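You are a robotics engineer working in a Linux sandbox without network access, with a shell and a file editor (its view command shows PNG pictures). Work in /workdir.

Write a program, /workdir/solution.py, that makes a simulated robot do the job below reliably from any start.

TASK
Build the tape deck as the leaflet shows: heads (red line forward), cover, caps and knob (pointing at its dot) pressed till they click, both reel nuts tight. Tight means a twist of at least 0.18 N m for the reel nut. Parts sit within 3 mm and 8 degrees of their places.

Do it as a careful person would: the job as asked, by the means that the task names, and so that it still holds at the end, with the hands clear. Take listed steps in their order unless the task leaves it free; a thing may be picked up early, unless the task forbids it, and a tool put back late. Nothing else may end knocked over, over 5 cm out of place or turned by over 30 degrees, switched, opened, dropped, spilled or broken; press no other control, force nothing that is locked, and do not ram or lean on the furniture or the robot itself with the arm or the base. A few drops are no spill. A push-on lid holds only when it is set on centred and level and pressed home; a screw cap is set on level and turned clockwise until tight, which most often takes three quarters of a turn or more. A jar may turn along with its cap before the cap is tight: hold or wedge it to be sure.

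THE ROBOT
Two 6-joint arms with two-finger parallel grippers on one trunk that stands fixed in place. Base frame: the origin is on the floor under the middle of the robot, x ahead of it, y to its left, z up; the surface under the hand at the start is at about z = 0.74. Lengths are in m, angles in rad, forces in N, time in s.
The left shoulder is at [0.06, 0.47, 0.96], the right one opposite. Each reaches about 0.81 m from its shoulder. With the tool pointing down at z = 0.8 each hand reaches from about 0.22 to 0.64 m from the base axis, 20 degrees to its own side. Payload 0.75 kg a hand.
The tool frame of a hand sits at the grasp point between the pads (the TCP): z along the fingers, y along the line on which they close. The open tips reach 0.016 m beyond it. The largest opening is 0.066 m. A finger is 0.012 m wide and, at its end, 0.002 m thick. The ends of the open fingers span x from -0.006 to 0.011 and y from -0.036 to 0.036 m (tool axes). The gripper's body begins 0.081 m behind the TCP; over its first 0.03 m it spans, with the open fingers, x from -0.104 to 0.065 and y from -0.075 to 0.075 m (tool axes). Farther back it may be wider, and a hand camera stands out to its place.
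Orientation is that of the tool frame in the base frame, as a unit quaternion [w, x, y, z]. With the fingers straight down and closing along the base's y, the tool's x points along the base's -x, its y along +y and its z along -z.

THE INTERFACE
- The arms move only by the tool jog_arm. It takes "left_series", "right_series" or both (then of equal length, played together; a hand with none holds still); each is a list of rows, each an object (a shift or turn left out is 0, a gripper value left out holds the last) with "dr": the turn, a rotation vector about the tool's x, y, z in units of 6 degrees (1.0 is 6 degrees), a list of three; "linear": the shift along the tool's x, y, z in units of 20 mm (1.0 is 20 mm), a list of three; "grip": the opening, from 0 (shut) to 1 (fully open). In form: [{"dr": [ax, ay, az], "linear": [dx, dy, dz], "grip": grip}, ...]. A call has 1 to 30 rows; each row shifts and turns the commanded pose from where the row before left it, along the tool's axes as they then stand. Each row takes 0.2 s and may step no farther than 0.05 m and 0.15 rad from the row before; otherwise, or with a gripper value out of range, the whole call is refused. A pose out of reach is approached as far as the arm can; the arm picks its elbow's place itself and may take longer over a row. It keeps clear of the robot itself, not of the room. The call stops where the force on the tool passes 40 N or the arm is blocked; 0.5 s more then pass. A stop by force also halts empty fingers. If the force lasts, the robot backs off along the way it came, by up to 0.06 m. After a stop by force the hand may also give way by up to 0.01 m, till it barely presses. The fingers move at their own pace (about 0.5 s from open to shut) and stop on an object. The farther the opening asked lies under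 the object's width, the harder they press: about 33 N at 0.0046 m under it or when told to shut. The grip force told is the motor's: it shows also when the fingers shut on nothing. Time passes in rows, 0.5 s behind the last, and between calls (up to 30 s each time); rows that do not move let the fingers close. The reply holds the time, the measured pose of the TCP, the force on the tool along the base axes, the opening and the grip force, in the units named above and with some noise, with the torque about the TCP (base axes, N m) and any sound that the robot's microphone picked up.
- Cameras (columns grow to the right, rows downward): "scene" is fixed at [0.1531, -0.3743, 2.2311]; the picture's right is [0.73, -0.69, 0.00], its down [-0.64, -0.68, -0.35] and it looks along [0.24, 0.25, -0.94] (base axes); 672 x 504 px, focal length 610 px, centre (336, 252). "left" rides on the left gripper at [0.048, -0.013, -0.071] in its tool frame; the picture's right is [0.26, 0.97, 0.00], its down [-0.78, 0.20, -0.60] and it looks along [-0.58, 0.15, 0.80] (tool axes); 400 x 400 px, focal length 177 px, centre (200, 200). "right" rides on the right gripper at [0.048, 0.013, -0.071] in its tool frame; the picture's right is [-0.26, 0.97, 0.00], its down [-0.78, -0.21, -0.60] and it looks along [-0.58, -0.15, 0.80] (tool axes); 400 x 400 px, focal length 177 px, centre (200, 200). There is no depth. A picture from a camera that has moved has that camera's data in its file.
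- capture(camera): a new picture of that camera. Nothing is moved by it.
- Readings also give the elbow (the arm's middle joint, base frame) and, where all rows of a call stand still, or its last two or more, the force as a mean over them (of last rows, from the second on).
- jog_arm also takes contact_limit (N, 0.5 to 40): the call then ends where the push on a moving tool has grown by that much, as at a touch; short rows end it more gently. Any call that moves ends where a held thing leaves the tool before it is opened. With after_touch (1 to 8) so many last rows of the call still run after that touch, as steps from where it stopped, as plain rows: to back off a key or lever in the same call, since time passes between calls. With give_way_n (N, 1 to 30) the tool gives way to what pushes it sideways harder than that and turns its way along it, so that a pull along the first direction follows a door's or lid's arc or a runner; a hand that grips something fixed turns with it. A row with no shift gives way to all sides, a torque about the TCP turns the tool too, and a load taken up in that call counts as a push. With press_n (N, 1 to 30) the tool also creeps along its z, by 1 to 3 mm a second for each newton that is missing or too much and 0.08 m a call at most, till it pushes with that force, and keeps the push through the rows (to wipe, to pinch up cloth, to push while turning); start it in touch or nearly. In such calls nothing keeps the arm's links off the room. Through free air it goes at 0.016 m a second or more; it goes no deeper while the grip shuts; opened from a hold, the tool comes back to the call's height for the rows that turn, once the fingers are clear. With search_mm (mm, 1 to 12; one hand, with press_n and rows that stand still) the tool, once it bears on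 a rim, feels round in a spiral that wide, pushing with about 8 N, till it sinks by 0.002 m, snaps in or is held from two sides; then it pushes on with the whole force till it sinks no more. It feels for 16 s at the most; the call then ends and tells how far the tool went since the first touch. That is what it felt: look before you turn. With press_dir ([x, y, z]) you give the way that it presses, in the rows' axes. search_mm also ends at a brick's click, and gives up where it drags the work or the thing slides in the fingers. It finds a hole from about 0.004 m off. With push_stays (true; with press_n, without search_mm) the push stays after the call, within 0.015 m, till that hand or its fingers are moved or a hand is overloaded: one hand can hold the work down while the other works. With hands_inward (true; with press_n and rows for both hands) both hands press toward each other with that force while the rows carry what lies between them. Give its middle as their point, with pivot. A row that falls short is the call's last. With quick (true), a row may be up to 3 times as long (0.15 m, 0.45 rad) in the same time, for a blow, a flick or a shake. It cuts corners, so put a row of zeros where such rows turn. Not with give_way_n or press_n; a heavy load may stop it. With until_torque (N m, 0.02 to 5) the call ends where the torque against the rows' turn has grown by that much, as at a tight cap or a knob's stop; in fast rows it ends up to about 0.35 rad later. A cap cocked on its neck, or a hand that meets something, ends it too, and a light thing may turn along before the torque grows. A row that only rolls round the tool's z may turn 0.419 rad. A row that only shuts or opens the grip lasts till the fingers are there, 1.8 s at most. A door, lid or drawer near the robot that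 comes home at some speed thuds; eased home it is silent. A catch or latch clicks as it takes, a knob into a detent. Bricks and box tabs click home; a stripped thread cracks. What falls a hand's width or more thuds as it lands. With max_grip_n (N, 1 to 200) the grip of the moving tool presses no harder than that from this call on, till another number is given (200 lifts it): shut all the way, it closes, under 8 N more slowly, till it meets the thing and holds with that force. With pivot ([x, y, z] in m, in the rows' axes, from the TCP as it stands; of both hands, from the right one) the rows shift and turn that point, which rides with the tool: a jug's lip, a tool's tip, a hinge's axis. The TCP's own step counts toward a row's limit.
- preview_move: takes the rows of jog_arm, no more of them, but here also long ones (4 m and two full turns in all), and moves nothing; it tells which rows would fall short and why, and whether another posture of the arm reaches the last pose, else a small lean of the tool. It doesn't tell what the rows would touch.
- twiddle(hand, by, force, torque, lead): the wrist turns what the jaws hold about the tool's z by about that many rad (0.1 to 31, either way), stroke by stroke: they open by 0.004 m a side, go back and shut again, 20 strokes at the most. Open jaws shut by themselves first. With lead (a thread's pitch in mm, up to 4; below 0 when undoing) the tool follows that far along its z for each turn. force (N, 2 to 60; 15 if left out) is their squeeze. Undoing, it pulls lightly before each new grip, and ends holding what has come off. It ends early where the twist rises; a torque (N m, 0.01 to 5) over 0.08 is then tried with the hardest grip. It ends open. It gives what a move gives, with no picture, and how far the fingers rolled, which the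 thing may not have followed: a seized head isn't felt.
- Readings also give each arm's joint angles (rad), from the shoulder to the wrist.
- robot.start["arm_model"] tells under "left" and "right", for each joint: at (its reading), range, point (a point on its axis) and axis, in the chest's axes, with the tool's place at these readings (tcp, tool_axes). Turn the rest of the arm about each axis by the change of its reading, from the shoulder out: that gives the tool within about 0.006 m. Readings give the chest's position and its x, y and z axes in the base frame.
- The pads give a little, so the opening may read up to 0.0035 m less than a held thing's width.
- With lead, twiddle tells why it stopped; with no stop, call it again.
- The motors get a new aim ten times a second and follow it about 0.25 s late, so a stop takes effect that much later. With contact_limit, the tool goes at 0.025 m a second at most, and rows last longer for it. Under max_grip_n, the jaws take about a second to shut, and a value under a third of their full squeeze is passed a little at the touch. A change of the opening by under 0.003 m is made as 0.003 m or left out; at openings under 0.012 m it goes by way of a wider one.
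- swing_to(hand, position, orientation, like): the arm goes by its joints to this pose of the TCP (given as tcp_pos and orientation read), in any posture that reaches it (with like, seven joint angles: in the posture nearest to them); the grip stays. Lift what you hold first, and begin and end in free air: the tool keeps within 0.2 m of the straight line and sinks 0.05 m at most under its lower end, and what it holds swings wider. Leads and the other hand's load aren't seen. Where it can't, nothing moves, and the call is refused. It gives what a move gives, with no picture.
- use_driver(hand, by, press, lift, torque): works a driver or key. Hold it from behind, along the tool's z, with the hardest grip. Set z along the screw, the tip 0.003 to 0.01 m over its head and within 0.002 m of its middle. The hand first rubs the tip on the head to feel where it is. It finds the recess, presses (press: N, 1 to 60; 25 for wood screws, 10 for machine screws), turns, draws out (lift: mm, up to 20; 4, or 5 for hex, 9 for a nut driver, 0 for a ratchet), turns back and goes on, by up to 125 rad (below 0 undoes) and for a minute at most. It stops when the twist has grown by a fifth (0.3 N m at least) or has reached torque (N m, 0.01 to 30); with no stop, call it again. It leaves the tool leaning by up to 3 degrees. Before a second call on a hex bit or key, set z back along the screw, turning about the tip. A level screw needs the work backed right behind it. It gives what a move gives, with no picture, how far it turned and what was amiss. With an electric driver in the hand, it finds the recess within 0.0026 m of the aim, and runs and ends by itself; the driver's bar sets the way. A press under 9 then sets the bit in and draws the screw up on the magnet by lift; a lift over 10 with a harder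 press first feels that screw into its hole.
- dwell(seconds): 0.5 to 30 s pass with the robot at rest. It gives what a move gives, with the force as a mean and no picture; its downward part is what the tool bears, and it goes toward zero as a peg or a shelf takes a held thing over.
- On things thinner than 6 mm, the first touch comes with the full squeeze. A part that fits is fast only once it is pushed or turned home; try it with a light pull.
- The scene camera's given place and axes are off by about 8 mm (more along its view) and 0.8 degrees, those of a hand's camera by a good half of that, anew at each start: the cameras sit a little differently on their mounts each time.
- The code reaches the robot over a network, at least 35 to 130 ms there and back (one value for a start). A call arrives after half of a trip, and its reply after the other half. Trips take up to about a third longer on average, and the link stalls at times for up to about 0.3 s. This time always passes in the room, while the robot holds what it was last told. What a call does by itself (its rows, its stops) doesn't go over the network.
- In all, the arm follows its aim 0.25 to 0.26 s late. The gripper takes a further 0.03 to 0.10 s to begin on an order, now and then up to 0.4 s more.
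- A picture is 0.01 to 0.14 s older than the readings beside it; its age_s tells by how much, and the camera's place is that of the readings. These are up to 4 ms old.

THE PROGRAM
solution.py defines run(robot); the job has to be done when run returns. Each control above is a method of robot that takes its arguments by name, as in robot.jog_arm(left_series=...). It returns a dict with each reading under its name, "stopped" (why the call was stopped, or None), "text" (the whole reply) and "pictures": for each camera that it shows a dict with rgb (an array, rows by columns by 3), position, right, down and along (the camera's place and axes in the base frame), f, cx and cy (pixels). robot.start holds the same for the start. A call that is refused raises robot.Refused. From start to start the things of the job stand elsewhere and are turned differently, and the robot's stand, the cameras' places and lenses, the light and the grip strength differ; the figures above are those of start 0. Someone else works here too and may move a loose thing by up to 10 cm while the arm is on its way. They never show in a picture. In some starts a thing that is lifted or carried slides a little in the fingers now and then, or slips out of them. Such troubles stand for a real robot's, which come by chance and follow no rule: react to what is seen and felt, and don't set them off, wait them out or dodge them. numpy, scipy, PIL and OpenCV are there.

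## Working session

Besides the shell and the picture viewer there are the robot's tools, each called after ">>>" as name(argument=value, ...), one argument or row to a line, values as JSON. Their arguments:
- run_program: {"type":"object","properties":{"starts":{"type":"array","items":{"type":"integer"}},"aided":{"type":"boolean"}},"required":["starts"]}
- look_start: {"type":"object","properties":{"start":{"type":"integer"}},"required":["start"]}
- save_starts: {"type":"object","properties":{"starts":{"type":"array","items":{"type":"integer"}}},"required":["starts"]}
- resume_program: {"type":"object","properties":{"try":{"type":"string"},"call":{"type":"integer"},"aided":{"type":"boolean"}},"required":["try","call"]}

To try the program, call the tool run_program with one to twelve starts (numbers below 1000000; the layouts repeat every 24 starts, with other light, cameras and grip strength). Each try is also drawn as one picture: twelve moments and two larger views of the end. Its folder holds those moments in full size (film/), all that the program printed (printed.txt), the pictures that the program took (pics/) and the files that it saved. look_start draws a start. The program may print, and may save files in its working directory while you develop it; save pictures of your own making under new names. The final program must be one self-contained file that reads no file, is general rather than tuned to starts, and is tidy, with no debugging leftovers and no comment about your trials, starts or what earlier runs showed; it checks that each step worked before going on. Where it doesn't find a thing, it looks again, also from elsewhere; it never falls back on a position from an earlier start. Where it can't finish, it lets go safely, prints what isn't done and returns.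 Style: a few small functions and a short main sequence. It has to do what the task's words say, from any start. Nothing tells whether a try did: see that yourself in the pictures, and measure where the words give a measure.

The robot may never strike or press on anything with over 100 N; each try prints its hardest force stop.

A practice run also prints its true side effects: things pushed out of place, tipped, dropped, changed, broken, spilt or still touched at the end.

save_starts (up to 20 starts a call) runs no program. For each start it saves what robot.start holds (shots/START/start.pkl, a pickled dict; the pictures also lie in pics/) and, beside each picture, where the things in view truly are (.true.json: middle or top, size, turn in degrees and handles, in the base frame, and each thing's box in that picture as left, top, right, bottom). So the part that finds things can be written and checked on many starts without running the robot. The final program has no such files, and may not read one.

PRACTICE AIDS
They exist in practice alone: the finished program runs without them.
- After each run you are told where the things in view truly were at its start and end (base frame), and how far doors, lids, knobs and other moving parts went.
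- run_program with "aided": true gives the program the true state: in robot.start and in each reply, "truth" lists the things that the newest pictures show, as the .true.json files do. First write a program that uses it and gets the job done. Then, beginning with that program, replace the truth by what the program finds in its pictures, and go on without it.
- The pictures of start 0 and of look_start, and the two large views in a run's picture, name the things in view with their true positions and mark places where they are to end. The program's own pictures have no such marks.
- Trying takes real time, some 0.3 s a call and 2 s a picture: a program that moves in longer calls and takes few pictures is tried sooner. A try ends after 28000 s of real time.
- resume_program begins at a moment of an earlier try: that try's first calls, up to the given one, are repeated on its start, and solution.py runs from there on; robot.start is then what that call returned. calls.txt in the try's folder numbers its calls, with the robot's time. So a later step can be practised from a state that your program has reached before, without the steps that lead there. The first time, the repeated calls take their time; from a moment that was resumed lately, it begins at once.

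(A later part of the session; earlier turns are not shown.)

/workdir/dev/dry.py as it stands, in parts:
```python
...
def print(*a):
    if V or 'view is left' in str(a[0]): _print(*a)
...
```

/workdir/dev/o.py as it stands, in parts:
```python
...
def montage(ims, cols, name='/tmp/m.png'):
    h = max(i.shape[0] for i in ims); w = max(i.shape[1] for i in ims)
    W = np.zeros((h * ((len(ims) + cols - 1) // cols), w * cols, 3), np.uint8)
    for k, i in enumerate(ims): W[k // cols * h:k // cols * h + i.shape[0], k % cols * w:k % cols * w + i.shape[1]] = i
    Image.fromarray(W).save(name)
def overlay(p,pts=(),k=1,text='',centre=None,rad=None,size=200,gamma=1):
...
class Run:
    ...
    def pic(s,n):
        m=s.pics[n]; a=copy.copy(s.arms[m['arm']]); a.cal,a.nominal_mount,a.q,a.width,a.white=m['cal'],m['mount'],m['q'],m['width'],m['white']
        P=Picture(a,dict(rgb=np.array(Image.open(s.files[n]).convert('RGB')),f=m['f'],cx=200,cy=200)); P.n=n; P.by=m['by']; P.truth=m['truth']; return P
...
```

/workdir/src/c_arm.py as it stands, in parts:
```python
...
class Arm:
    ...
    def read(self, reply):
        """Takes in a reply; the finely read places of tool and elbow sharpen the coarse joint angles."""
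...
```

View /workdir/runs/021_start54/film.png

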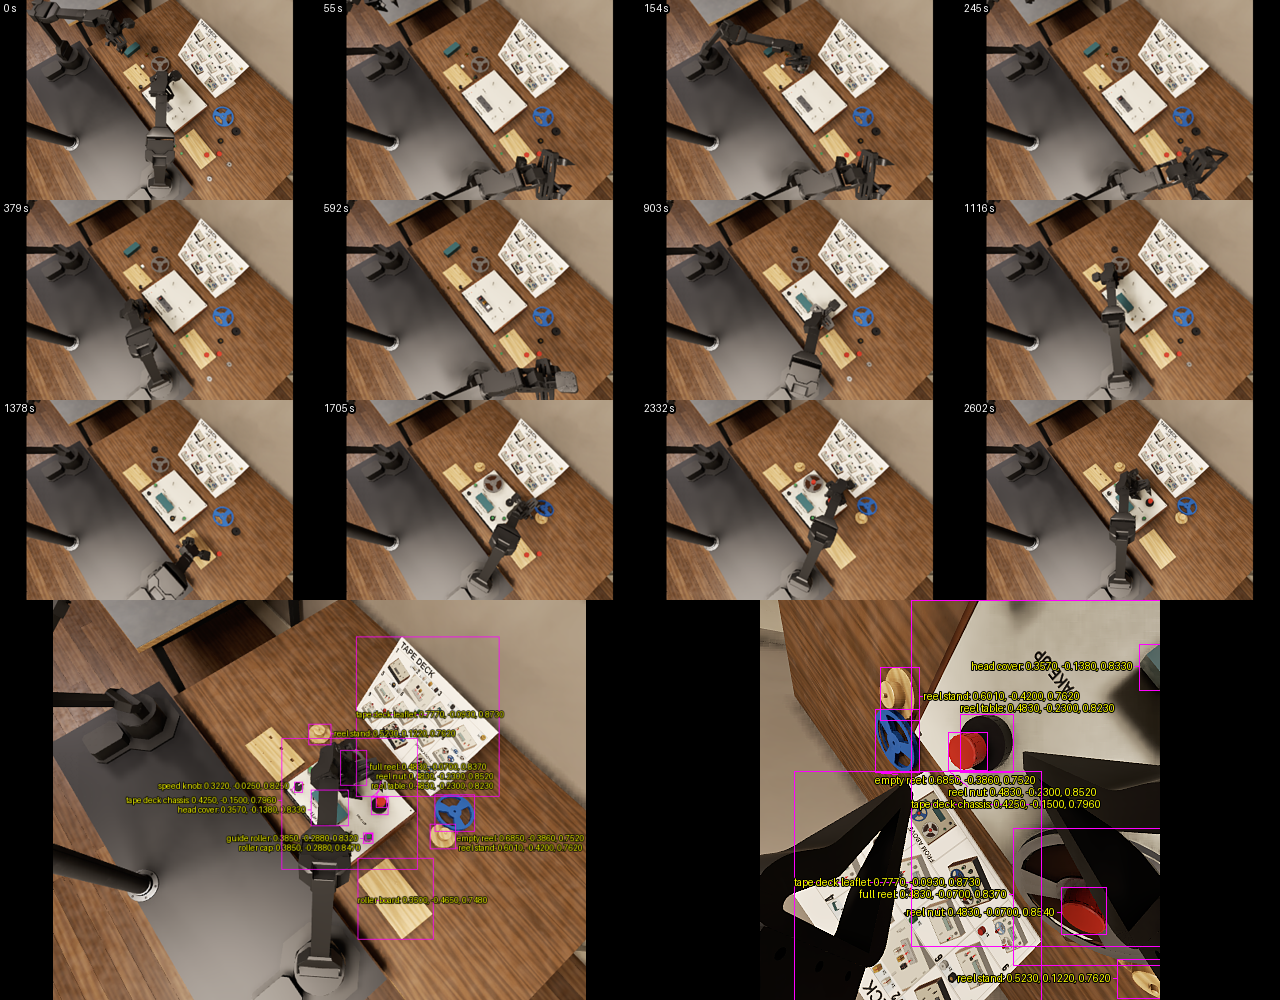

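```bash
cd /workdir && cut -c1-220 runs/021_start54/dev.txt | grep -v identify | sed -n '/===== 16/,$p'
```

```text
 831  1556 ===== 16 full reel
 839  1572 inspected full reel [101.65 271.67 -32.5 ] -> full reel [101.11 271.3  -32.5 ] up [0. 0. 1.] score 0.94
 839  1572 move left tool z [-0.06 -0.9  -0.42] x [ 1.   -0.06 -0.  ] way [0.06 0.9  0.42] cost 4.3
 841  1575 hover full reel score 0.63 moved [-0.25  0.22  0.  ]
 851  1591 at grasp, miss in tool [-0.95 -1.92 -1.4  -0.17  4.22 -0.8 ]
 852  1592 gripped 12.9 of 18.8 miss in tool [ 0.58 -0.05 -1.73 -5.21  6.41  2.67]
 854  1593 gauge 0.31 was 0.19 shift [ 0.61 -0.51  0.18] turn [-0.71  0.88 -1.49]  w 11.8
 854  1593 next True [58. 80. 33.] up [0. 0. 1.] tool z [ 0.24 -0.97  0.06] cost 2.8
 856  1596 gauge 0.30 was -0.04 shift [-0.19  3.83 -0.08] turn [-2.92 -3.36  1.93] SLID w 11.4
 856  1596 next True [58. 80. 33.] up [0. 0. 1.] tool z [ 0.22 -0.98  0.01] cost 2.8
 858  1597 gauge 0.30 was 0.26 shift [ 0.51 -0.35  0.13] turn [0.27 0.4  0.11]  w 11.4
 864  1607 lined up True [-0.5  -0.54 26.14]
 865  1613 searched False [-0.92  0.29  8.06] sank
 873  1630 examined full reel [ 0.45  0.12 -0.07  0.    0.    0.  ] score 0.50
 873  1630 ===== 17 empty reel
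 879  1641 inspected empty reel [ 176.27 -269.63  -32.5 ] -> empty reel [ 176.21 -269.59  -32.5 ] up [0. 0. 1.] score 1.03
 879  1641 move right tool z [ 0.85  0.32 -0.42] x [-0.35  0.94 -0.  ] way [-0.85 -0.32  0.42] cost 5.0
 881  1648 hover empty reel score 0.86 moved [-3.05 -1.27  0.  ]
 887  1657 at grasp, miss in tool [-1.67 -1.5  -0.33 -0.22 -0.35  3.4 ]
 888  1658 gripped 12.200000000000001 of 18.8 miss in tool [-1.31 -1.59  0.24  1.41 -2.7   5.38]
 890  1659 gauge 0.42 was 0.07 shift [-0.25  0.81  0.46] turn [ 2.64 -3.59  4.62]  w 12.2
 891  1660 TROUBLE no place for the empty reel
 898  1672 inspected empty reel [ 173.16 -270.86  -32.5 ] -> empty reel [ 184.51 -265.39  -32.5 ] up [0. 0. 1.] score 0.05
 904  1681 seek empty reel 3 [ 229 -230  -32] 0.44
 910  1690 inspected empty reel [ 229.   -230.07  -32.5 ] -> empty reel [ 227.06 -233.48  -54.29] up [-0.25 -0.05  0.97] score 0.78
 916  1698 inspected empty reel [ 227.06 -233.48  -54.29] -> empty reel [ 228.74 -233.02  -54.73] up [0.01 0.31 0.95] score 0.71
 916  1698 move right tool z [ 0.59 -0.23 -0.77] x [-0.13 -0.97  0.2 ] way [-0.59  0.23  0.77] cost 8.6
 918  1705 hover empty reel score 0.83 moved [ 6.74 -1.62  0.  ]
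 930  1723 at grasp, miss in tool [  5.11 -15.36  -5.76  28.95  -2.05   0.3 ]
 931  1724 gripped 0.0 of 24.6 miss in tool [  5.17 -15.41  -5.77  29.41  -0.95   0.67]
 933  1726 TROUBLE the fingers did not close on it properly
 940  1737 inspected empty reel [ 235.49 -234.64  -54.73] -> empty reel [ 260.61 -235.17  -68.5 ] up [0. 0. 1.] score 0.99
 940  1737 TROUBLE no way to grasp the empty reel
 946  1748 inspected empty reel [ 260.61 -235.17  -68.5 ] -> empty reel [ 260.22 -234.58  -68.5 ] up [0. 0. 1.] score 0.76
 946  1748 TROUBLE no way to grasp the empty reel
 952  1763 inspected empty reel [ 260.22 -234.58  -68.5 ] -> empty reel [ 260.67 -235.38  -68.5 ] up [0. 0. 1.] score 0.78
 952  1763 TROUBLE no way to grasp the empty reel
 952  1763 FAILED the empty reel cannot be fitted
 952  1763 ===== 18 reel nut
 958  1773 inspected reel nut [ -57.75 -376.87  -53.5 ] -> reel nut [ -57.52 -376.68  -53.5 ] up [0. 0. 1.] score 1.10
 958  1773 move right tool z [ 0.05 -0.12 -0.99] x [ 0.4  -0.91  0.13] way [0. 0. 1.] cost 0.2
 960  1777 hover reel nut score 1.16 moved [-0.48 -0.31  0.  ]
 970  1792 at grasp, miss in tool [ 0.64  1.73 -0.34 -4.68 -1.16  1.07]
 971  1793 gripped 26.200000000000003 of 28.0 miss in tool [ 0.59  1.28 -0.34 -2.69 -1.19  3.06]
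 973  1794 gauge 0.62 was 0.42 shift [-0.57 -0.03  1.41] turn [ 0.   -4.59  0.  ]  w 26.2
 973  1794 next True [58.  80.  43.5] up [0. 0. 1.] tool z [ 0.13  0.02 -0.99] cost 0.1
 975  1798 gauge 0.72 was 0.52 shift [-0.46 -0.02  0.91] turn [ 0.   -7.58  0.  ] SLID w 26.2
 975  1798 next True [58.  80.  43.5] up [0. 0. 1.] tool z [ 0.24 -0.09 -0.97] cost 0.1
 977  1800 gauge 0.61 was 0.58 shift [ 0.29  0.03 -0.06] turn [ 0.   -2.49  0.  ]  w 26.2
 985  1813 lined up False [-0.31 -1.05  5.42]
 986  1831 searched False [ 0.81  0.54 -0.89] None
 993  1840 examined reel nut [-0.71  0.85 -0.53  0.    0.    0.  ] score 1.18
 993  1840 stroke right sweep 120 tool z [-0.04  0.25 -0.97] cost 2.0
1005  1859 at grasp, miss in tool [ 0.88  0.21  1.44 -3.53  2.08 -1.02]
1007  1869 turned [  -0.29   -0.26 -119.7 ] tip [59.62 79.46 29.4 ] w 26.2 [-3.4, -3.5, 3.8] [0.1, -0.01, 0.07] None
1011  1885 turned [   0.63   -0.13 -119.22] tip [61.97 78.46 29.64] w 25.1 [-0.6, -2.4, 4.3] [-0.23, 0.06, 0.09] None
1015  1902 turned [   0.08    0.13 -118.93] tip [61.63 78.68 29.55] w 26.2 [0.2, -1.9, 4.9] [-0.11, -0.01, 0.08] None
1019  1919 turned [  -0.5    -0.28 -118.64] tip [60.24 79.28 29.3 ] w 25.1 [-0.4, -4.2, 4.2] [0.3, -0.15, 0.13] None
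1023  1934 turned [   0.35    0.14 -119.47] tip [62.39 78.32 29.43] w 26.6 [2.4, -0.9, 4.3] [0.03, 0.02, 0.07] None
1027  1949 turned [   0.59    0.27 -119.06] tip [61.31 78.78 29.55] w 25.8 [2.1, -1.5, 5.6] [0.09, -0.03, 0.07] None
1031  1966 turned [  -0.1    -0.55 -118.88] tip [59.17 79.73 29.1 ] w 25.8 [1.6, -1.6, 4.2] [-0.13, 0.14, 0.1] None
1035  1982 turned [  -0.42   -0.04 -118.98] tip [60.64 78.96 29.34] w 25.8 [1.1, -2.9, 3.1] [0.24, -0.16, 0.08] None
1039  1996 turned [   1.13   -0.08 -119.33] tip [63.1  78.27 29.43] w 25.1 [4.7, -0.6, 4.1] [-0.16, 0.11, 0.06] None
1043  2011 turned [   0.22   -0.18 -118.62] tip [61.24 78.8  29.4 ] w 26.2 [2.1, -1.1, 4.1] [0.03, -0.07, 0.05] None
1047  2030 turned [  -0.52   -0.33 -118.16] tip [57.43 80.18 29.24] w 25.1 [0.1, -3.0, 4.3] [0.14, -0.08, 0.18] None
1051  2044 turned [   0.48    0.78 -120.49] tip [64.66 77.72 29.36] w 25.1 [3.8, -0.9, 4.1] [0.33, -0.22, 0.03] None
1055  2061 turned [  -0.03   -0.24 -118.89] tip [60.17 79.21 29.23] w 25.1 [5.0, -0.1, 3.6] [-0.08, 0.17, 0.08] None
1059  2076 turned [   0.06    0.11 -119.41] tip [62.07 78.29 29.42] w 27.0 [3.7, -1.6, 3.3] [0.14, -0.15, 0.04] None
1063  2094 turned [   0.54    0.09 -118.97] tip [62.08 78.58 29.19] w 25.1 [5.4, 1.3, 4.0] [-0.08, 0.14, 0.07] None
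1067  2112 turned [  -0.4    -0.72 -118.29] tip [58.58 79.8  29.5 ] w 26.2 [1.1, -1.9, 3.0] [0.19, -0.09, 0.1] None
1071  2127 turned [   0.67    0.66 -119.07] tip [62.73 78.33 29.63] w 25.1 [3.2, -0.7, 3.7] [0.04, -0.05, 0.07] None
1075  2143 turned [   0.24    0.12 -119.63] tip [61.84 78.61 29.56] w 25.1 [3.5, -1.4, 4.0] [0.32, -0.22, 0.09] None
1079  2159 turned [  -0.31   -0.08 -119.02] tip [60.08 79.12 29.61] w 25.1 [2.1, -3.7, 3.4] [0.43, -0.15, 0.1] None
1083  2174 turned [   0.34    0.41 -119.38] tip [63.07 78.5  29.52] w 25.1 [3.5, -2.7, 3.4] [0.2, -0.3, 0.09] None
1087  2192 turned [   0.27   -0.22 -119.62] tip [60.38 79.29 29.3 ] w 25.1 [3.0, -4.3, 4.2] [0.25, -0.03, 0.09] None
1091  2208 turned [  -0.63   -0.02 -119.01] tip [59.59 79.38 29.15] w 26.2 [3.2, -3.2, 2.1] [0.19, -0.17, 0.06] None
1095  2222 turned [   0.83    0.8  -120.11] tip [64.64 77.93 29.38] w 25.8 [5.4, -0.6, 4.6] [0.12, -0.02, 0.07] None
1103  2236 examined reel nut [-0.07  0.47 -4.19  0.    0.    0.  ] score 1.21
1103  2236 ===== 19 reel nut
1109  2246 inspected reel nut [   7.75 -418.53  -65.5 ] -> reel nut [   7.75 -418.55  -65.5 ] up [0. 0. 1.] score 1.19
1109  2246 move right tool z [-0.11 -0.07 -0.99] x [-0.82 -0.56  0.13] way [0. 0. 1.] cost 0.2
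1111  2250 hover reel nut score 1.30 moved [ 0.08 -0.02  0.  ]
1121  2265 at grasp, miss in tool [ 0.2  -0.65 -0.62 -1.15  1.76  2.13]
1122  2266 gripped 26.200000000000003 of 28.0 miss in tool [ 0.53 -0.63 -0.29 -0.62  3.01  7.35]
1124  2267 gauge 0.79 was 0.63 shift [ 0.23 -0.    1.19] turn [ 0.   -0.76  0.  ]  w 26.2
1124  2267 next True [ 58.  -80.   43.5] up [0. 0. 1.] tool z [-0.04 -0.12 -0.99] cost 0.1
1126  2270 gauge 0.78 was 0.49 shift [ 0.34 -0.02  3.16] turn [ 0.   -0.86  0.  ]  w 26.2
1132  2280 lined up True [-0.57  0.12  7.03]
1133  2297 searched False [1.08 0.77 1.2 ] None
1140  2305 examined reel nut [ 0.27  0.49 -1.62  0.    0.    0.  ] score 1.29
1140  2305 stroke right sweep 120 tool z [-0.13  0.02 -0.99] cost 1.8
1145  2314 at grasp, miss in tool [ 0.45  0.91 -0.   -1.26 -1.29  3.21]
1147  2323 turned [  -0.23   -0.08 -118.62] tip [ 59.07 -79.23  30.  ] w 26.2 [-0.1, -0.2, 4.1] [0.08, 0.07, 0.07] None
1151  2338 turned [   0.71    0.03 -119.42] tip [ 59.64 -78.48  34.84] w 25.1 [-0.3, -1.2, 4.2] [-0.1, 0.03, 0.02] None
1155  2352 turned [   0.64   -0.04 -119.29] tip [ 60.42 -77.47  35.17] w 26.6 [-1.7, -0.6, 5.2] [-0.18, 0.03, 0.05] None
1159  2368 turned [   0.93    0.08 -119.8 ] tip [ 59.39 -78.82  34.6 ] w 25.1 [-2.0, -0.9, 4.4] [-0.01, 0.4, 0.05] None
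1163  2383 turned [   0.76    0.53 -119.61] tip [ 59.61 -78.47  35.28] w 26.6 [-2.1, -1.8, 4.5] [-0.07, -0.01, 0.04] None
1167  2398 turned [   0.32    0.14 -120.08] tip [ 59.3  -78.86  35.81] w 25.1 [-2.4, -1.4, 3.2] [0.04, 0.33, 0.05] None
1171  2412 turned [   1.11    0.25 -119.41] tip [ 59.67 -78.01  35.23] w 26.6 [-0.8, -1.1, 3.8] [-0.15, 0.1, 0.07] None
1175  2426 turned [   0.62    0.17 -119.16] tip [ 60.44 -77.23  34.41] w 26.2 [0.2, 0.0, 3.1] [0.06, 0.1, 0.08] None
1179  2441 turned [   0.87    0.1  -119.81] tip [ 60.01 -77.57  35.62] w 25.5 [0.1, -0.4, 4.9] [-0.01, 0.18, 0.09] None
1183  2456 turned [   1.02    0.28 -119.28] tip [ 59.67 -78.45  33.46] w 27.0 [-0.5, -1.4, 3.1] [-0.04, -0.07, 0.09] None
1187  2470 turned [   0.28    0.29 -119.89] tip [ 59.08 -79.45  34.11] w 25.1 [-2.5, -1.8, 3.7] [0.21, 0.24, 0.05] None
1191  2484 turned [   1.11    0.08 -119.43] tip [ 60.62 -77.21  35.2 ] w 26.6 [-0.4, -0.1, 2.4] [0.08, 0.04, 0.06] None
1195  2499 turned [   0.92    0.16 -119.2 ] tip [ 60.26 -78.02  34.28] w 26.6 [-0.5, -0.5, 5.2] [-0.08, 0.17, 0.05] None
1199  2513 turned [   1.17   -0.1  -119.2 ] tip [ 59.95 -77.74  35.09] w 26.2 [-0.5, -0.6, 3.6] [-0.05, 0.12, 0.07] None
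1203  2528 turned [   1.3     0.1  -119.53] tip [ 60.23 -77.61  35.02] w 27.0 [-0.8, -0.5, 3.2] [0.03, -0.01, 0.08] None
1207  2542 turned [   1.22   -0.18 -119.19] tip [ 60.29 -78.06  34.19] w 26.6 [0.1, -0.8, 3.6] [-0.05, 0.11, 0.03] None
1211  2557 turned [   1.11    0.27 -119.17] tip [ 59.72 -78.17  34.33] w 26.6 [-1.0, -0.8, 4.4] [-0.05, 0.08, 0.07] None
1215  2571 turned [   1.42    0.22 -119.5 ] tip [ 59.4  -78.43  34.53] w 27.0 [-1.6, -1.3, 5.3] [0.03, 0.31, 0.05] None
1219  2585 turned [  1.22   0.01 -74.87] tip [ 58.15 -76.27  35.37] w 26.2 [-0.1, 0.8, -0.3] [-0.1, -0.01, -0.31] stopped in row 17 (right hand): the torque grew by the amount asked; the commanded pose is now the measure
1223  2593 turned [ 0.33 -0.48 -3.02] tip [ 60.5  -80.46  34.23] w 27.0 [-0.6, 0.5, -3.0] [-0.04, -0.01, -0.34] stopped in row 3 (right hand): the torque grew by the amount asked; the commanded pose is now the measured o
1230  2602 examined reel nut [ 0.22  0.18 -9.01  0.    0.    0.  ] score 1.29
```

```bash
cd /workdir && cut -c1-170 runs/021_start50/dev.txt | grep -v identify | sed -n '/===== 16/,$p' | awk '/turned/{n++; if(n%4!=1 && $0 !~ /stopped/) next} {print}'; echo; grep -A60 '===== 19' runs/021_start48/dev.txt | cut -c1-170 | grep -v identify | awk '/turned/{n++; if(n%4!=1 && $0 !~ /stopped/) next} {print}'
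```

```text
 864  1642 ===== 16 full reel
 872  1658 inspected full reel [177.23 285.47 -32.5 ] -> full reel [176.84 285.84 -32.5 ] up [0. 0. 1.] score 0.91
 872  1658 move left tool z [ 0.77 -0.48 -0.42] x [-0.53 -0.85 -0.  ] way [-0.77  0.48  0.42] cost 6.3
 874  1663 hover full reel score 0.61 moved [-1.11  0.16  0.  ]
 878  1668 at grasp, miss in tool [-0.8   1.74  1.33  6.23 -1.19 -0.88]
 879  1669 gripped 13.2 of 18.8 miss in tool [-1.4  -2.97  2.5  10.46  3.2  -1.39]
 881  1671 gauge 0.39 was 0.10 shift [ 0.52 -1.14  0.08] turn [ 3.07 -1.2  -3.22]  w 11.3
 881  1671 next True [58. 80. 30.] up [0. 0. 1.] tool z [ 0.24 -0.97  0.02] cost 4.1
 883  1673 gauge 0.32 was 0.26 shift [-0.17 -0.06  0.29] turn [-0.38 -2.85  0.25]  w 11.3
 886  1678 lined up True [ 0.16 -0.57 26.25]
 887  1683 searched False [-4.05 -1.36  8.59] sank
 894  1694 examined full reel [ 0.38  1.04 -0.47  0.    0.    0.  ] score 0.56
 894  1694 ===== 17 empty reel
 901  1708 inspected empty reel [ 139.79 -311.16  -32.5 ] -> empty reel [ 139.86 -311.46  -32.5 ] up [0. 0. 1.] score 1.06
 901  1708 move right tool z [ 0.62  0.66 -0.42] x [ 0.72 -0.69 -0.  ] way [-0.62 -0.66  0.42] cost 6.2
 903  1712 hover empty reel score 0.71 moved [-1.5  -1.18  0.  ]
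 907  1718 at grasp, miss in tool [ 0.46  0.61 -0.49 -2.28 -1.58 -6.27]
 908  1719 gripped 12.0 of 18.8 miss in tool [ 0.52  0.35 -0.19 -2.76 -2.97 -8.91]
 910  1720 gauge 0.13 was -0.00 shift [-0.11 -0.52 -0.69] turn [-2.23  0.09  3.06]  w 12.0
 911  1721 TROUBLE no place for the empty reel
 918  1731 inspected empty reel [ 138.35 -312.64  -32.5 ] -> empty reel [ 158.53 -285.87  -32.17] up [ 0.29 -0.11  0.95] score 0.35
 924  1738 seek empty reel 3 [ 173 -279  -68] 0.66
 930  1745 inspected empty reel [ 173.83 -279.79  -68.5 ] -> empty reel [ 171.33 -281.3   -58.25] up [ 0.13 -0.18  0.98] score 0.71
 936  1753 inspected empty reel [ 171.33 -281.3   -58.25] -> empty reel [ 171.24 -281.31  -56.57] up [ 0.18 -0.13  0.97] score 0.75
 936  1753 TROUBLE no way to grasp the empty reel
 942  1762 inspected empty reel [ 171.24 -281.31  -56.57] -> empty reel [ 171.6  -281.68  -55.98] up [-0.13 -0.19  0.97] score 0.75
 942  1762 TROUBLE no way to grasp the empty reel
 948  1770 inspected empty reel [ 171.6  -281.68  -55.98] -> empty reel [ 171.84 -282.14  -56.4 ] up [-0.01 -0.21  0.98] score 0.73
 948  1770 TROUBLE no way to grasp the empty reel
 954  1779 inspected empty reel [ 171.84 -282.14  -56.4 ] -> empty reel [ 171.27 -281.36  -55.27] up [-0.07 -0.23  0.97] score 0.79
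 954  1779 TROUBLE no way to grasp the empty reel
 954  1779 FAILED the empty reel cannot be fitted
 954  1779 ===== 18 reel nut
 960  1791 inspected reel nut [-103.61 -454.76  -65.5 ] -> reel nut [-103.81 -454.36  -65.5 ] up [0. 0. 1.] score 1.23
 960  1791 move right tool z [ 0.12 -0.04 -0.99] x [ 0.94 -0.31  0.13] way [0. 0. 1.] cost 4.1
 962  1794 hover reel nut score 1.18 moved [-0.49  0.06  0.  ]
 967  1802 at grasp, miss in tool [-0.9  -0.26  0.28  0.57  0.41 -5.86]
 968  1802 gripped 26.700000000000003 of 28.0 miss in tool [-0.95  0.    0.71 -3.65  2.46  3.36]
 970  1804 gauge 0.77 was 0.47 shift [ 0.28 -0.03  1.27] turn [ 0.   -3.73  0.  ]  w 26.7
 970  1804 next False [-211.98    0.    -65.5 ] up [0. 0. 1.] tool z [ 0.12 -0.04 -0.99] cost 4.0
 972  1808 gauge 0.65 was 0.48 shift [0.24 0.03 0.98] turn [ 0.   -2.86  0.  ]  w 26.7
 974  1811 lined up True [0.47 0.39 3.34]
 975  1812 set down [0.14 0.79 1.42]
 984  1831 inspected reel nut [-211.98    0.    -65.5 ] -> reel nut [-211.47   -1.61  -65.5 ] up [0. 0. 1.] score 1.21
 984  1831 move left tool z [ 0.54 -0.28 -0.79] x [ 0.7  -0.37  0.61] way [0. 0. 1.] cost 1.4
 987  1843 hover reel nut score 1.17 moved [0.1  0.67 0.  ]
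 997  1858 at grasp, miss in tool [-0.55  0.05 -0.71 -0.73 -1.37  3.21]
 998  1859 gripped 26.9 of 28.0 miss in tool [-0.37  0.9  -0.47 -1.55 -4.71 -7.42]
1000  1860 gauge 0.84 was 0.83 shift [-0.01 -0.02  0.32] turn [0.   0.19 0.  ]  w 26.9
1000  1860 next True [58.  80.  43.5] up [0. 0. 1.] tool z [ 0.39 -0.47 -0.79] cost 0.5
1003  1871 gauge 0.85 was 0.79 shift [0.22 0.01 0.23] turn [0.   0.21 0.  ]  w 26.9
1011  1884 lined up False [1.02 1.64 6.71]
1012  1902 searched False [-0.47  0.46  2.37] None
1014  1903 gauge 0.87 was 0.30 shift [1.44 0.01 1.85] turn [0.   1.49 0.  ]  w 26.5
1022  1915 lined up False [-1.23  0.95  5.11]
1023  1933 searched False [-0.18  0.86  0.89] None
1030  1942 examined reel nut [-0.18  0.47  0.42  0.    0.    0.  ] score 1.27
1030  1942 stroke left sweep 60 tool z [ 0.61  0.   -0.79] cost 5.0
1041  1960 at grasp, miss in tool [ 0.25  0.51  0.58 -2.53 -1.52  1.19]
1043  1967 turned [ -0.14  -0.16 -59.17] tip [60.07 77.2  32.01] w 25.1 [-5.7, 3.5, 3.0] [0.1, -0.04, 0.06] None
1059  2019 turned [ -0.75  -0.18 -59.93] tip [60.12 76.92 31.56] w 26.6 [-3.8, -0.9, 3.8] [0.07, -0.2, 0.08] None
1075  2068 turned [ -0.22   0.68 -59.56] tip [59.52 78.39 31.72] w 25.1 [-3.5, -0.3, 3.4] [0.13, -0.21, 0.02] None
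1091  2118 turned [  0.03   0.08 -58.59] tip [60.36 76.74 31.84] w 25.1 [0.8, -5.3, 3.8] [-0.13, -0.2, 0.05] None
1107  2183 turned [ -0.02  -0.4  -59.5 ] tip [60.81 75.6  31.84] w 26.7 [-0.9, -4.3, 3.5] [-0.07, -0.17, 0.07] None
1123  2240 turned [  1.52   0.9  -56.87] tip [60.6  76.56 31.73] w 25.1 [0.8, -6.1, 4.0] [-0.15, -0.18, 0.07] None
1139  2305 turned [  0.08   0.25 -59.09] tip [59.76 77.89 31.72] w 25.2 [-2.8, -3.4, 4.3] [0.1, -0.06, 0.08] None
1155  2361 turned [  1.32   0.04 -56.44] tip [61.24 75.04 32.36] w 24.9 [5.4, -8.7, 4.2] [-0.08, 0.0, 0.1] None
1171  2412 turned [ -0.13   0.23 -58.6 ] tip [60.23 77.23 31.83] w 25.1 [-2.1, -4.2, 4.6] [-0.04, -0.24, 0.1] None
1187  2490 turned [  1.88   1.77 -56.09] tip [59.22 78.43 31.83] w 25.1 [-1.4, -4.9, 3.8] [-0.21, -0.22, 0.03] None
1199  2527 turned [ 1.01  1.96 -1.35] tip [64.32 80.54 32.29] w 24.9 [-0.8, 1.0, -4.0] [-0.06, -0.07, -0.04] stopped in row 3 (left hand): the torque grew by the amount a
1203  2536 turned [  0.24   0.07 -60.95] tip [60.02 77.02 37.06] w 26.0 [-9.1, 5.0, 3.8] [0.02, -0.07, 0.07] None
1219  2586 turned [ -0.53   0.23 -60.23] tip [60.01 77.61 31.63] w 26.6 [-6.9, 3.5, 4.9] [0.05, -0.19, 0.05] None
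1235  2628 examined reel nut [ 0.04  0.52 -3.2   0.    0.    0.  ] score 1.27
1235  2628 ===== 19 reel nut
1244  2646 inspected reel nut [ -44.11 -503.8   -65.5 ] -> reel nut [ -44.05 -503.41  -65.5 ] up [0. 0. 1.] score 1.20
1244  2646 move right tool z [ 0.49  0.36 -0.79] x [0.64 0.47 0.61] way [0. 0. 1.] cost 1.4
1246  2648 hover reel nut score 1.19 moved [ 0.11 -0.67  0.  ]
1252  2657 at grasp, miss in tool [-0.26 -1.08  0.19  3.92 -1.49  7.26]
1253  2658 gripped 26.5 of 28.0 miss in tool [ 1.13  0.48  0.76 -3.56  6.46  7.87]
1255  2660 gauge 0.86 was 0.50 shift [ 0.01 -0.01  2.32] turn [0.   0.49 0.  ]  w 26.5
1255  2660 next True [ 58.  -80.   43.5] up [0. 0. 1.] tool z [ 0.57  0.21 -0.79] cost 0.7
1258  2670 gauge 0.74 was 0.57 shift [-0.33 -0.01  2.17] turn [ 0.   -2.27  0.  ]  w 26.5
1266  2683 lined up False [-0.95 -0.45  4.04]
1267  2700 searched False [-0.82 -0.54  1.67] None
1274  2709 examined reel nut [ 0.38  0.16 -1.23  0.    0.    0.  ] score 1.30
1274  2709 stroke right sweep 50 tool z [ 0.3   0.53 -0.79] cost 5.6
1281  2724 at grasp, miss in tool [-1.79  1.36  0.58 -4.28 -2.94  6.4 ]
1287  2744 turned [ -0.8   -0.66 -49.36] tip [ 60.66 -79.29  27.91] w 24.6 [-8.2, -7.3, 5.2] [0.03, 0.04, 0.06] None
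1303  2791 turned [  0.4   -0.85 -49.77] tip [ 62.31 -79.15  29.38] w 25.8 [-5.6, -6.1, 3.4] [0.04, 0.04, 0.01] None
1319  2839 turned [ -0.19  -0.41 -49.38] tip [ 63.3  -79.21  33.63] w 25.1 [-4.1, -3.7, 2.8] [0.07, 0.17, 0.09] None
1335  2886 turned [ -0.25  -0.42 -50.14] tip [ 63.5  -78.86  33.19] w 25.2 [-5.3, -5.0, 4.3] [0.15, 0.06, 0.02] None
1351  2936 turned [ -0.61  -0.03 -50.37] tip [ 63.   -79.18  34.47] w 25.5 [-6.4, -5.9, 3.9] [0.12, 0.11, 0.08] None
1367  2983 turned [ -0.2   -0.25 -50.21] tip [ 62.74 -79.09  33.81] w 25.2 [-7.4, -7.0, 4.7] [0.13, 0.14, 0.06] None
1383  3030 turned [ -0.01  -0.39 -49.79] tip [ 62.61 -78.86  32.56] w 25.3 [-3.2, -3.7, 3.1] [0.1, 0.13, 0.08] None
1399  3077 turned [ -0.27  -0.06 -50.26] tip [ 61.32 -79.34  30.59] w 25.2 [-10.5, -7.9, 4.3] [0.12, -0.02, 0.02] None
1415  3124 turned [ -0.54  -0.07 -50.42] tip [ 62.67 -78.9   32.19] w 26.0 [-5.8, -5.4, 3.2] [0.15, -0.06, 0.08] None
1431  3172 turned [ -0.12  -0.3  -50.28] tip [ 62.75 -79.21  32.52] w 26.7 [-6.7, -5.1, 3.6] [-0.28, 0.0, 0.05] None
1447  3221 turned [ -0.77   0.21 -50.09] tip [ 60.6  -79.49  30.56] w 26.7 [-7.8, -6.0, 4.1] [-0.12, 0.07, 0.17] None
1451  3234 turned [  0.68  -1.38 -35.15] tip [ 66.61 -76.19  33.43] w 25.2 [-1.4, -0.9, 3.5] [-0.09, 0.26, 0.02] stopped in row 19 (right hand): the torque grew by the am
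1455  3240 turned [ 0.1  -0.94 -3.53] tip [ 61.06 -76.    40.17] w 26.7 [-0.1, 0.3, -3.8] [0.02, -0.04, -0.23] stopped in row 3 (right hand): the torque grew by the amoun
1462  3250 examined reel nut [ 0.3   0.11 -8.38  0.    0.    0.  ] score 1.30

6983 12487 ===== 19 reel nut
6990 12498 inspected reel nut [171.06 510.   -65.5 ] -> reel nut [173.2  509.84 -65.5 ] up [0. 0. 1.] score 1.27
6990 12498 move left tool z [ 0.37  0.08 -0.92] x [0.9  0.2  0.38] way [0. 0. 1.] cost 3.5
6993 12509 hover reel nut score 1.26 moved [0.43 0.22 0.  ]
7000 12520 at grasp, miss in tool [ 1.15  0.09 -0.92  1.02  0.02  4.46]
7001 12521 gripped 25.6 of 28.0 miss in tool [ 1.22  0.54 -0.57 -0.9   1.51  4.32]
7003 12522 gauge 0.72 was 0.59 shift [ 0.   -0.    1.06] turn [ 0.   -0.99  0.  ]  w 25.6
7003 12522 next False [-208.94    0.    -65.5 ] up [0. 0. 1.] tool z [-0.07 -0.38 -0.92] cost 3.6
7006 12531 gauge 0.65 was 0.59 shift [0.28 0.02 0.16] turn [ 0.   -0.39  0.  ]  w 25.6
7011 12539 lined up True [-0.57  0.23  4.61]
7012 12540 set down [ 0.48 -0.98  0.01]
7022 12564 inspected reel nut [-208.94    0.    -65.5 ] -> reel nut [-208.82   -2.54  -65.5 ] up [0. 0. 1.] score 0.97
7022 12564 move right tool z [ 0.23 -0.31 -0.92] x [ 0.55 -0.74  0.38] way [0. 0. 1.] cost 0.4
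7025 12574 hover reel nut score 1.26 moved [1.18 0.18 0.  ]
7033 12586 at grasp, miss in tool [ 1.34  0.9   0.1  -4.36  0.24 -1.28]
7034 12587 gripped 25.0 of 28.0 miss in tool [ 2.04 -0.02  0.28 -2.13  5.7   4.79]
7036 12588 gauge 0.67 was 0.62 shift [-0.09 -0.01  0.56] turn [ 0.   -2.14  0.  ]  w 25.0
7036 12588 next True [ 58.  -80.   43.5] up [0. 0. 1.] tool z [ 0.38  0.07 -0.92] cost 0.2
7038 12591 gauge 0.64 was 0.60 shift [-0.2  -0.   -0.09] turn [0.   2.18 0.  ]  w 25.0
7046 12604 lined up False [ 0.03 -1.72  4.02]
7047 12622 searched False [ 1.    0.07 -0.46] None
7054 12634 examined reel nut [-0.21  0.29 -1.56  0.    0.    0.  ] score 1.27
7054 12634 stroke right sweep 110 tool z [ 0.    0.5  -0.87] cost 2.6
7066 12654 at grasp, miss in tool [ 1.95  0.33  1.87 -3.01  2.29  1.52]
7068 12662 turned [   0.17   -0.28 -109.26] tip [ 61.34 -80.47  27.71] w 24.8 [-3.1, -3.4, 4.1] [-0.02, 0.01, 0.06] None
7084 12722 turned [   1.57   -0.08 -109.22] tip [ 65.93 -81.99  26.43] w 25.1 [2.2, -2.5, 4.2] [0.16, -0.13, 0.06] None
7100 12783 turned [   1.35   -0.27 -108.13] tip [ 64.28 -82.26  22.85] w 23.2 [4.4, -2.0, 5.4] [-0.11, -0.06, 0.07] None
7104 12792 turned [ 3.19 -0.25 42.61] tip [ 32.14 -59.69  22.07] w 0.0 [-2.9, -3.3, 6.1] [-0.07, -0.18, -0.21] stopped in row 7 (right hand): the torque grew by the amoun
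7112 12817 turned [  -3.08   -1.89 -103.05] tip [  68.62 -114.4    17.4 ] w 0.0 [-0.3, -0.1, 2.4] [0.1, -0.02, 0.13] stopped in row 25 (right hand): the torque grew by th
7116 12832 turned [ -1.75  -0.44 -98.71] tip [  68.45 -109.04   32.47] w 0.0 [-2.5, -1.7, 0.1] [-0.03, 0.01, -0.01] stopped in row 24 (right hand): the torque grew by the
7123 12842 examined reel nut [ 0.4   1.08 -1.93  0.    0.    0.  ] score 1.24
```

```bash
cd /workdir && grep -il window dev/*.py runs/*/solution.py runs/*/dev.txt 2>/dev/null | head; grep -n -i -B2 -A12 "window\|spoke" runs/015_start28/solution.py runs/016_start28/solution.py | cut -c1-220 | head -60; grep -A8 '^1145 ' runs/021_start54/jog.txt | cut -c1-420
```

```text
1145 2314.5 r follow 7   q [ 496  632 1307   55 1275  627] tip [ 57.21 -78.36  31.31] w 37.6 F [-0.6, -0.1, -0.2] T [-0.02, 0.02, -0.04] G 0.0 | right joints allow a turn about the tool's z of: [2.443, -3.665] / stops so far: 1, the hardest at 47 N
1146 2315.5 r grip 1   q [ 493  633 1306   56 1279  626] tip [ 57.12 -79.86  30.87] w 26.6 F [-0.9, 0.4, 3.3] T [0.01, 0.01, -0.01] G 33.1 | right joints allow a turn about the tool's z of: [2.443, -3.665] / stops so far: 1, the hardest at 47 N
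1147 2323.1 r follow 27 {'until_torque': 0.3, 'press_n': 3}  q [ 508  473 1592   31  928 2706] tip [ 59.07 -79.23  30.  ] w 26.2 F [-0.1, -0.2, 4.1] T [0.08, 0.07, 0.07] G 33.0 | right joints allow a turn about the tool's z of: [0.349, -5.76] / stops so far: 1, the hardest at 47 N
1148 2324.2 r grip 1   q [ 512  472 1595   22  917 2723] tip [ 59.89 -78.68  29.64] w 38.4 F [0.8, 0.6, 0.0] T [-0.03, -0.01, -0.01] G 0.1 | right joints allow a turn about the tool's z of: [0.349, -5.76] / stops so far: 1, the hardest at 47 N
1149 2330.6 r follow 29   q [ 496  626 1302   59 1289  621] tip [ 56.18 -77.94  35.57] w 38.4 F [-2.6, -1.5, 0.4] T [0.0, -0.03, -0.04] G 0.1 | right joints allow a turn about the tool's z of: [2.443, -3.665] / stops so far: 1, the hardest at 47 N
1150 2331.6 r grip 1   q [ 495  625 1303   54 1289  621] tip [ 56.73 -79.57  35.51] w 25.5 F [-3.4, -2.6, 1.0] T [0.17, -0.13, -0.03] G 32.9 | right joints allow a turn about the tool's z of: [2.443, -3.665] / stops so far: 1, the hardest at 47 N
1151 2337.6 r follow 27 {'until_torque': 0.3, 'press_n': 3}  q [ 509  461 1596   31  923 2714] tip [ 59.64 -78.48  34.84] w 25.1 F [-0.3, -1.2, 4.2] T [-0.1, 0.03, 0.02] G 32.9 | right joints allow a turn about the tool's z of: [0.349, -5.76] / stops so far: 1, the hardest at 47 N
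1152 2338.6 r grip 1   q [ 512  460 1601   27  909 2730] tip [ 60.23 -77.29  33.9 ] w 38.0 F [1.0, 0.8, 0.1] T [-0.02, -0.03, 0.05] G 0.1 | right joints allow a turn about the tool's z of: [0.349, -5.76] / stops so far: 1, the hardest at 47 N
1153 2345.0 r follow 29   q [ 497  617 1316   56 1279  625] tip [ 55.05 -78.59  35.94] w 38.0 F [-3.0, -1.7, -0.1] T [0.0, -0.02, -0.06] G 0.1 | right joints allow a turn about the tool's z of: [2.443, -3.665] / stops so far: 1, the hardest at 47 N
```

```bash
cd /workdir && export OMP_NUM_THREADS=1 && python3 - <<'E'
exec(open('dev/o.py').read())
r=Run(21,54)
ns=[n for n in r.pics if 831<n<900]
print([(n,r.pics[n]['by']) for n in ns])
montage([overlay(r.pic(n),text=n,gamma=.8) for n in (835,837,854,858,869,877,881,890)],4)
E
```

```text
[(835, 'look<inspect'), (837, 'look<inspect'), (839, 'look<inspect'), (841, 'pick<carry'), (854, 'gauge<carry'), (856, 'gauge<deliver'), (858, 'gauge<deliver'), (871, 'look<examine'), (873, 'look<examine'), (875, 'look<inspect'), (877, 'look<inspect'), (879, 'look<inspect'), (881, 'pick<carry'), (890, 'gauge<carry'), (894, 'look<inspect'), (896, 'look<inspect'), (898, 'look<inspect')]Traceback (most recent call last):
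  File "<stdin>", line 5, in <module>
  File "<string>", line 74, in pic
KeyError: 869
```

```bash
cd /workdir && export OMP_NUM_THREADS=1 && python3 - <<'E'
exec(open('dev/o.py').read())
r=Run(21,54)
montage([overlay(r.pic(n),text=n,gamma=.8) for n in (835,839,854,858,871,877,881,890)],4)
E
```

```text
(no output)
```

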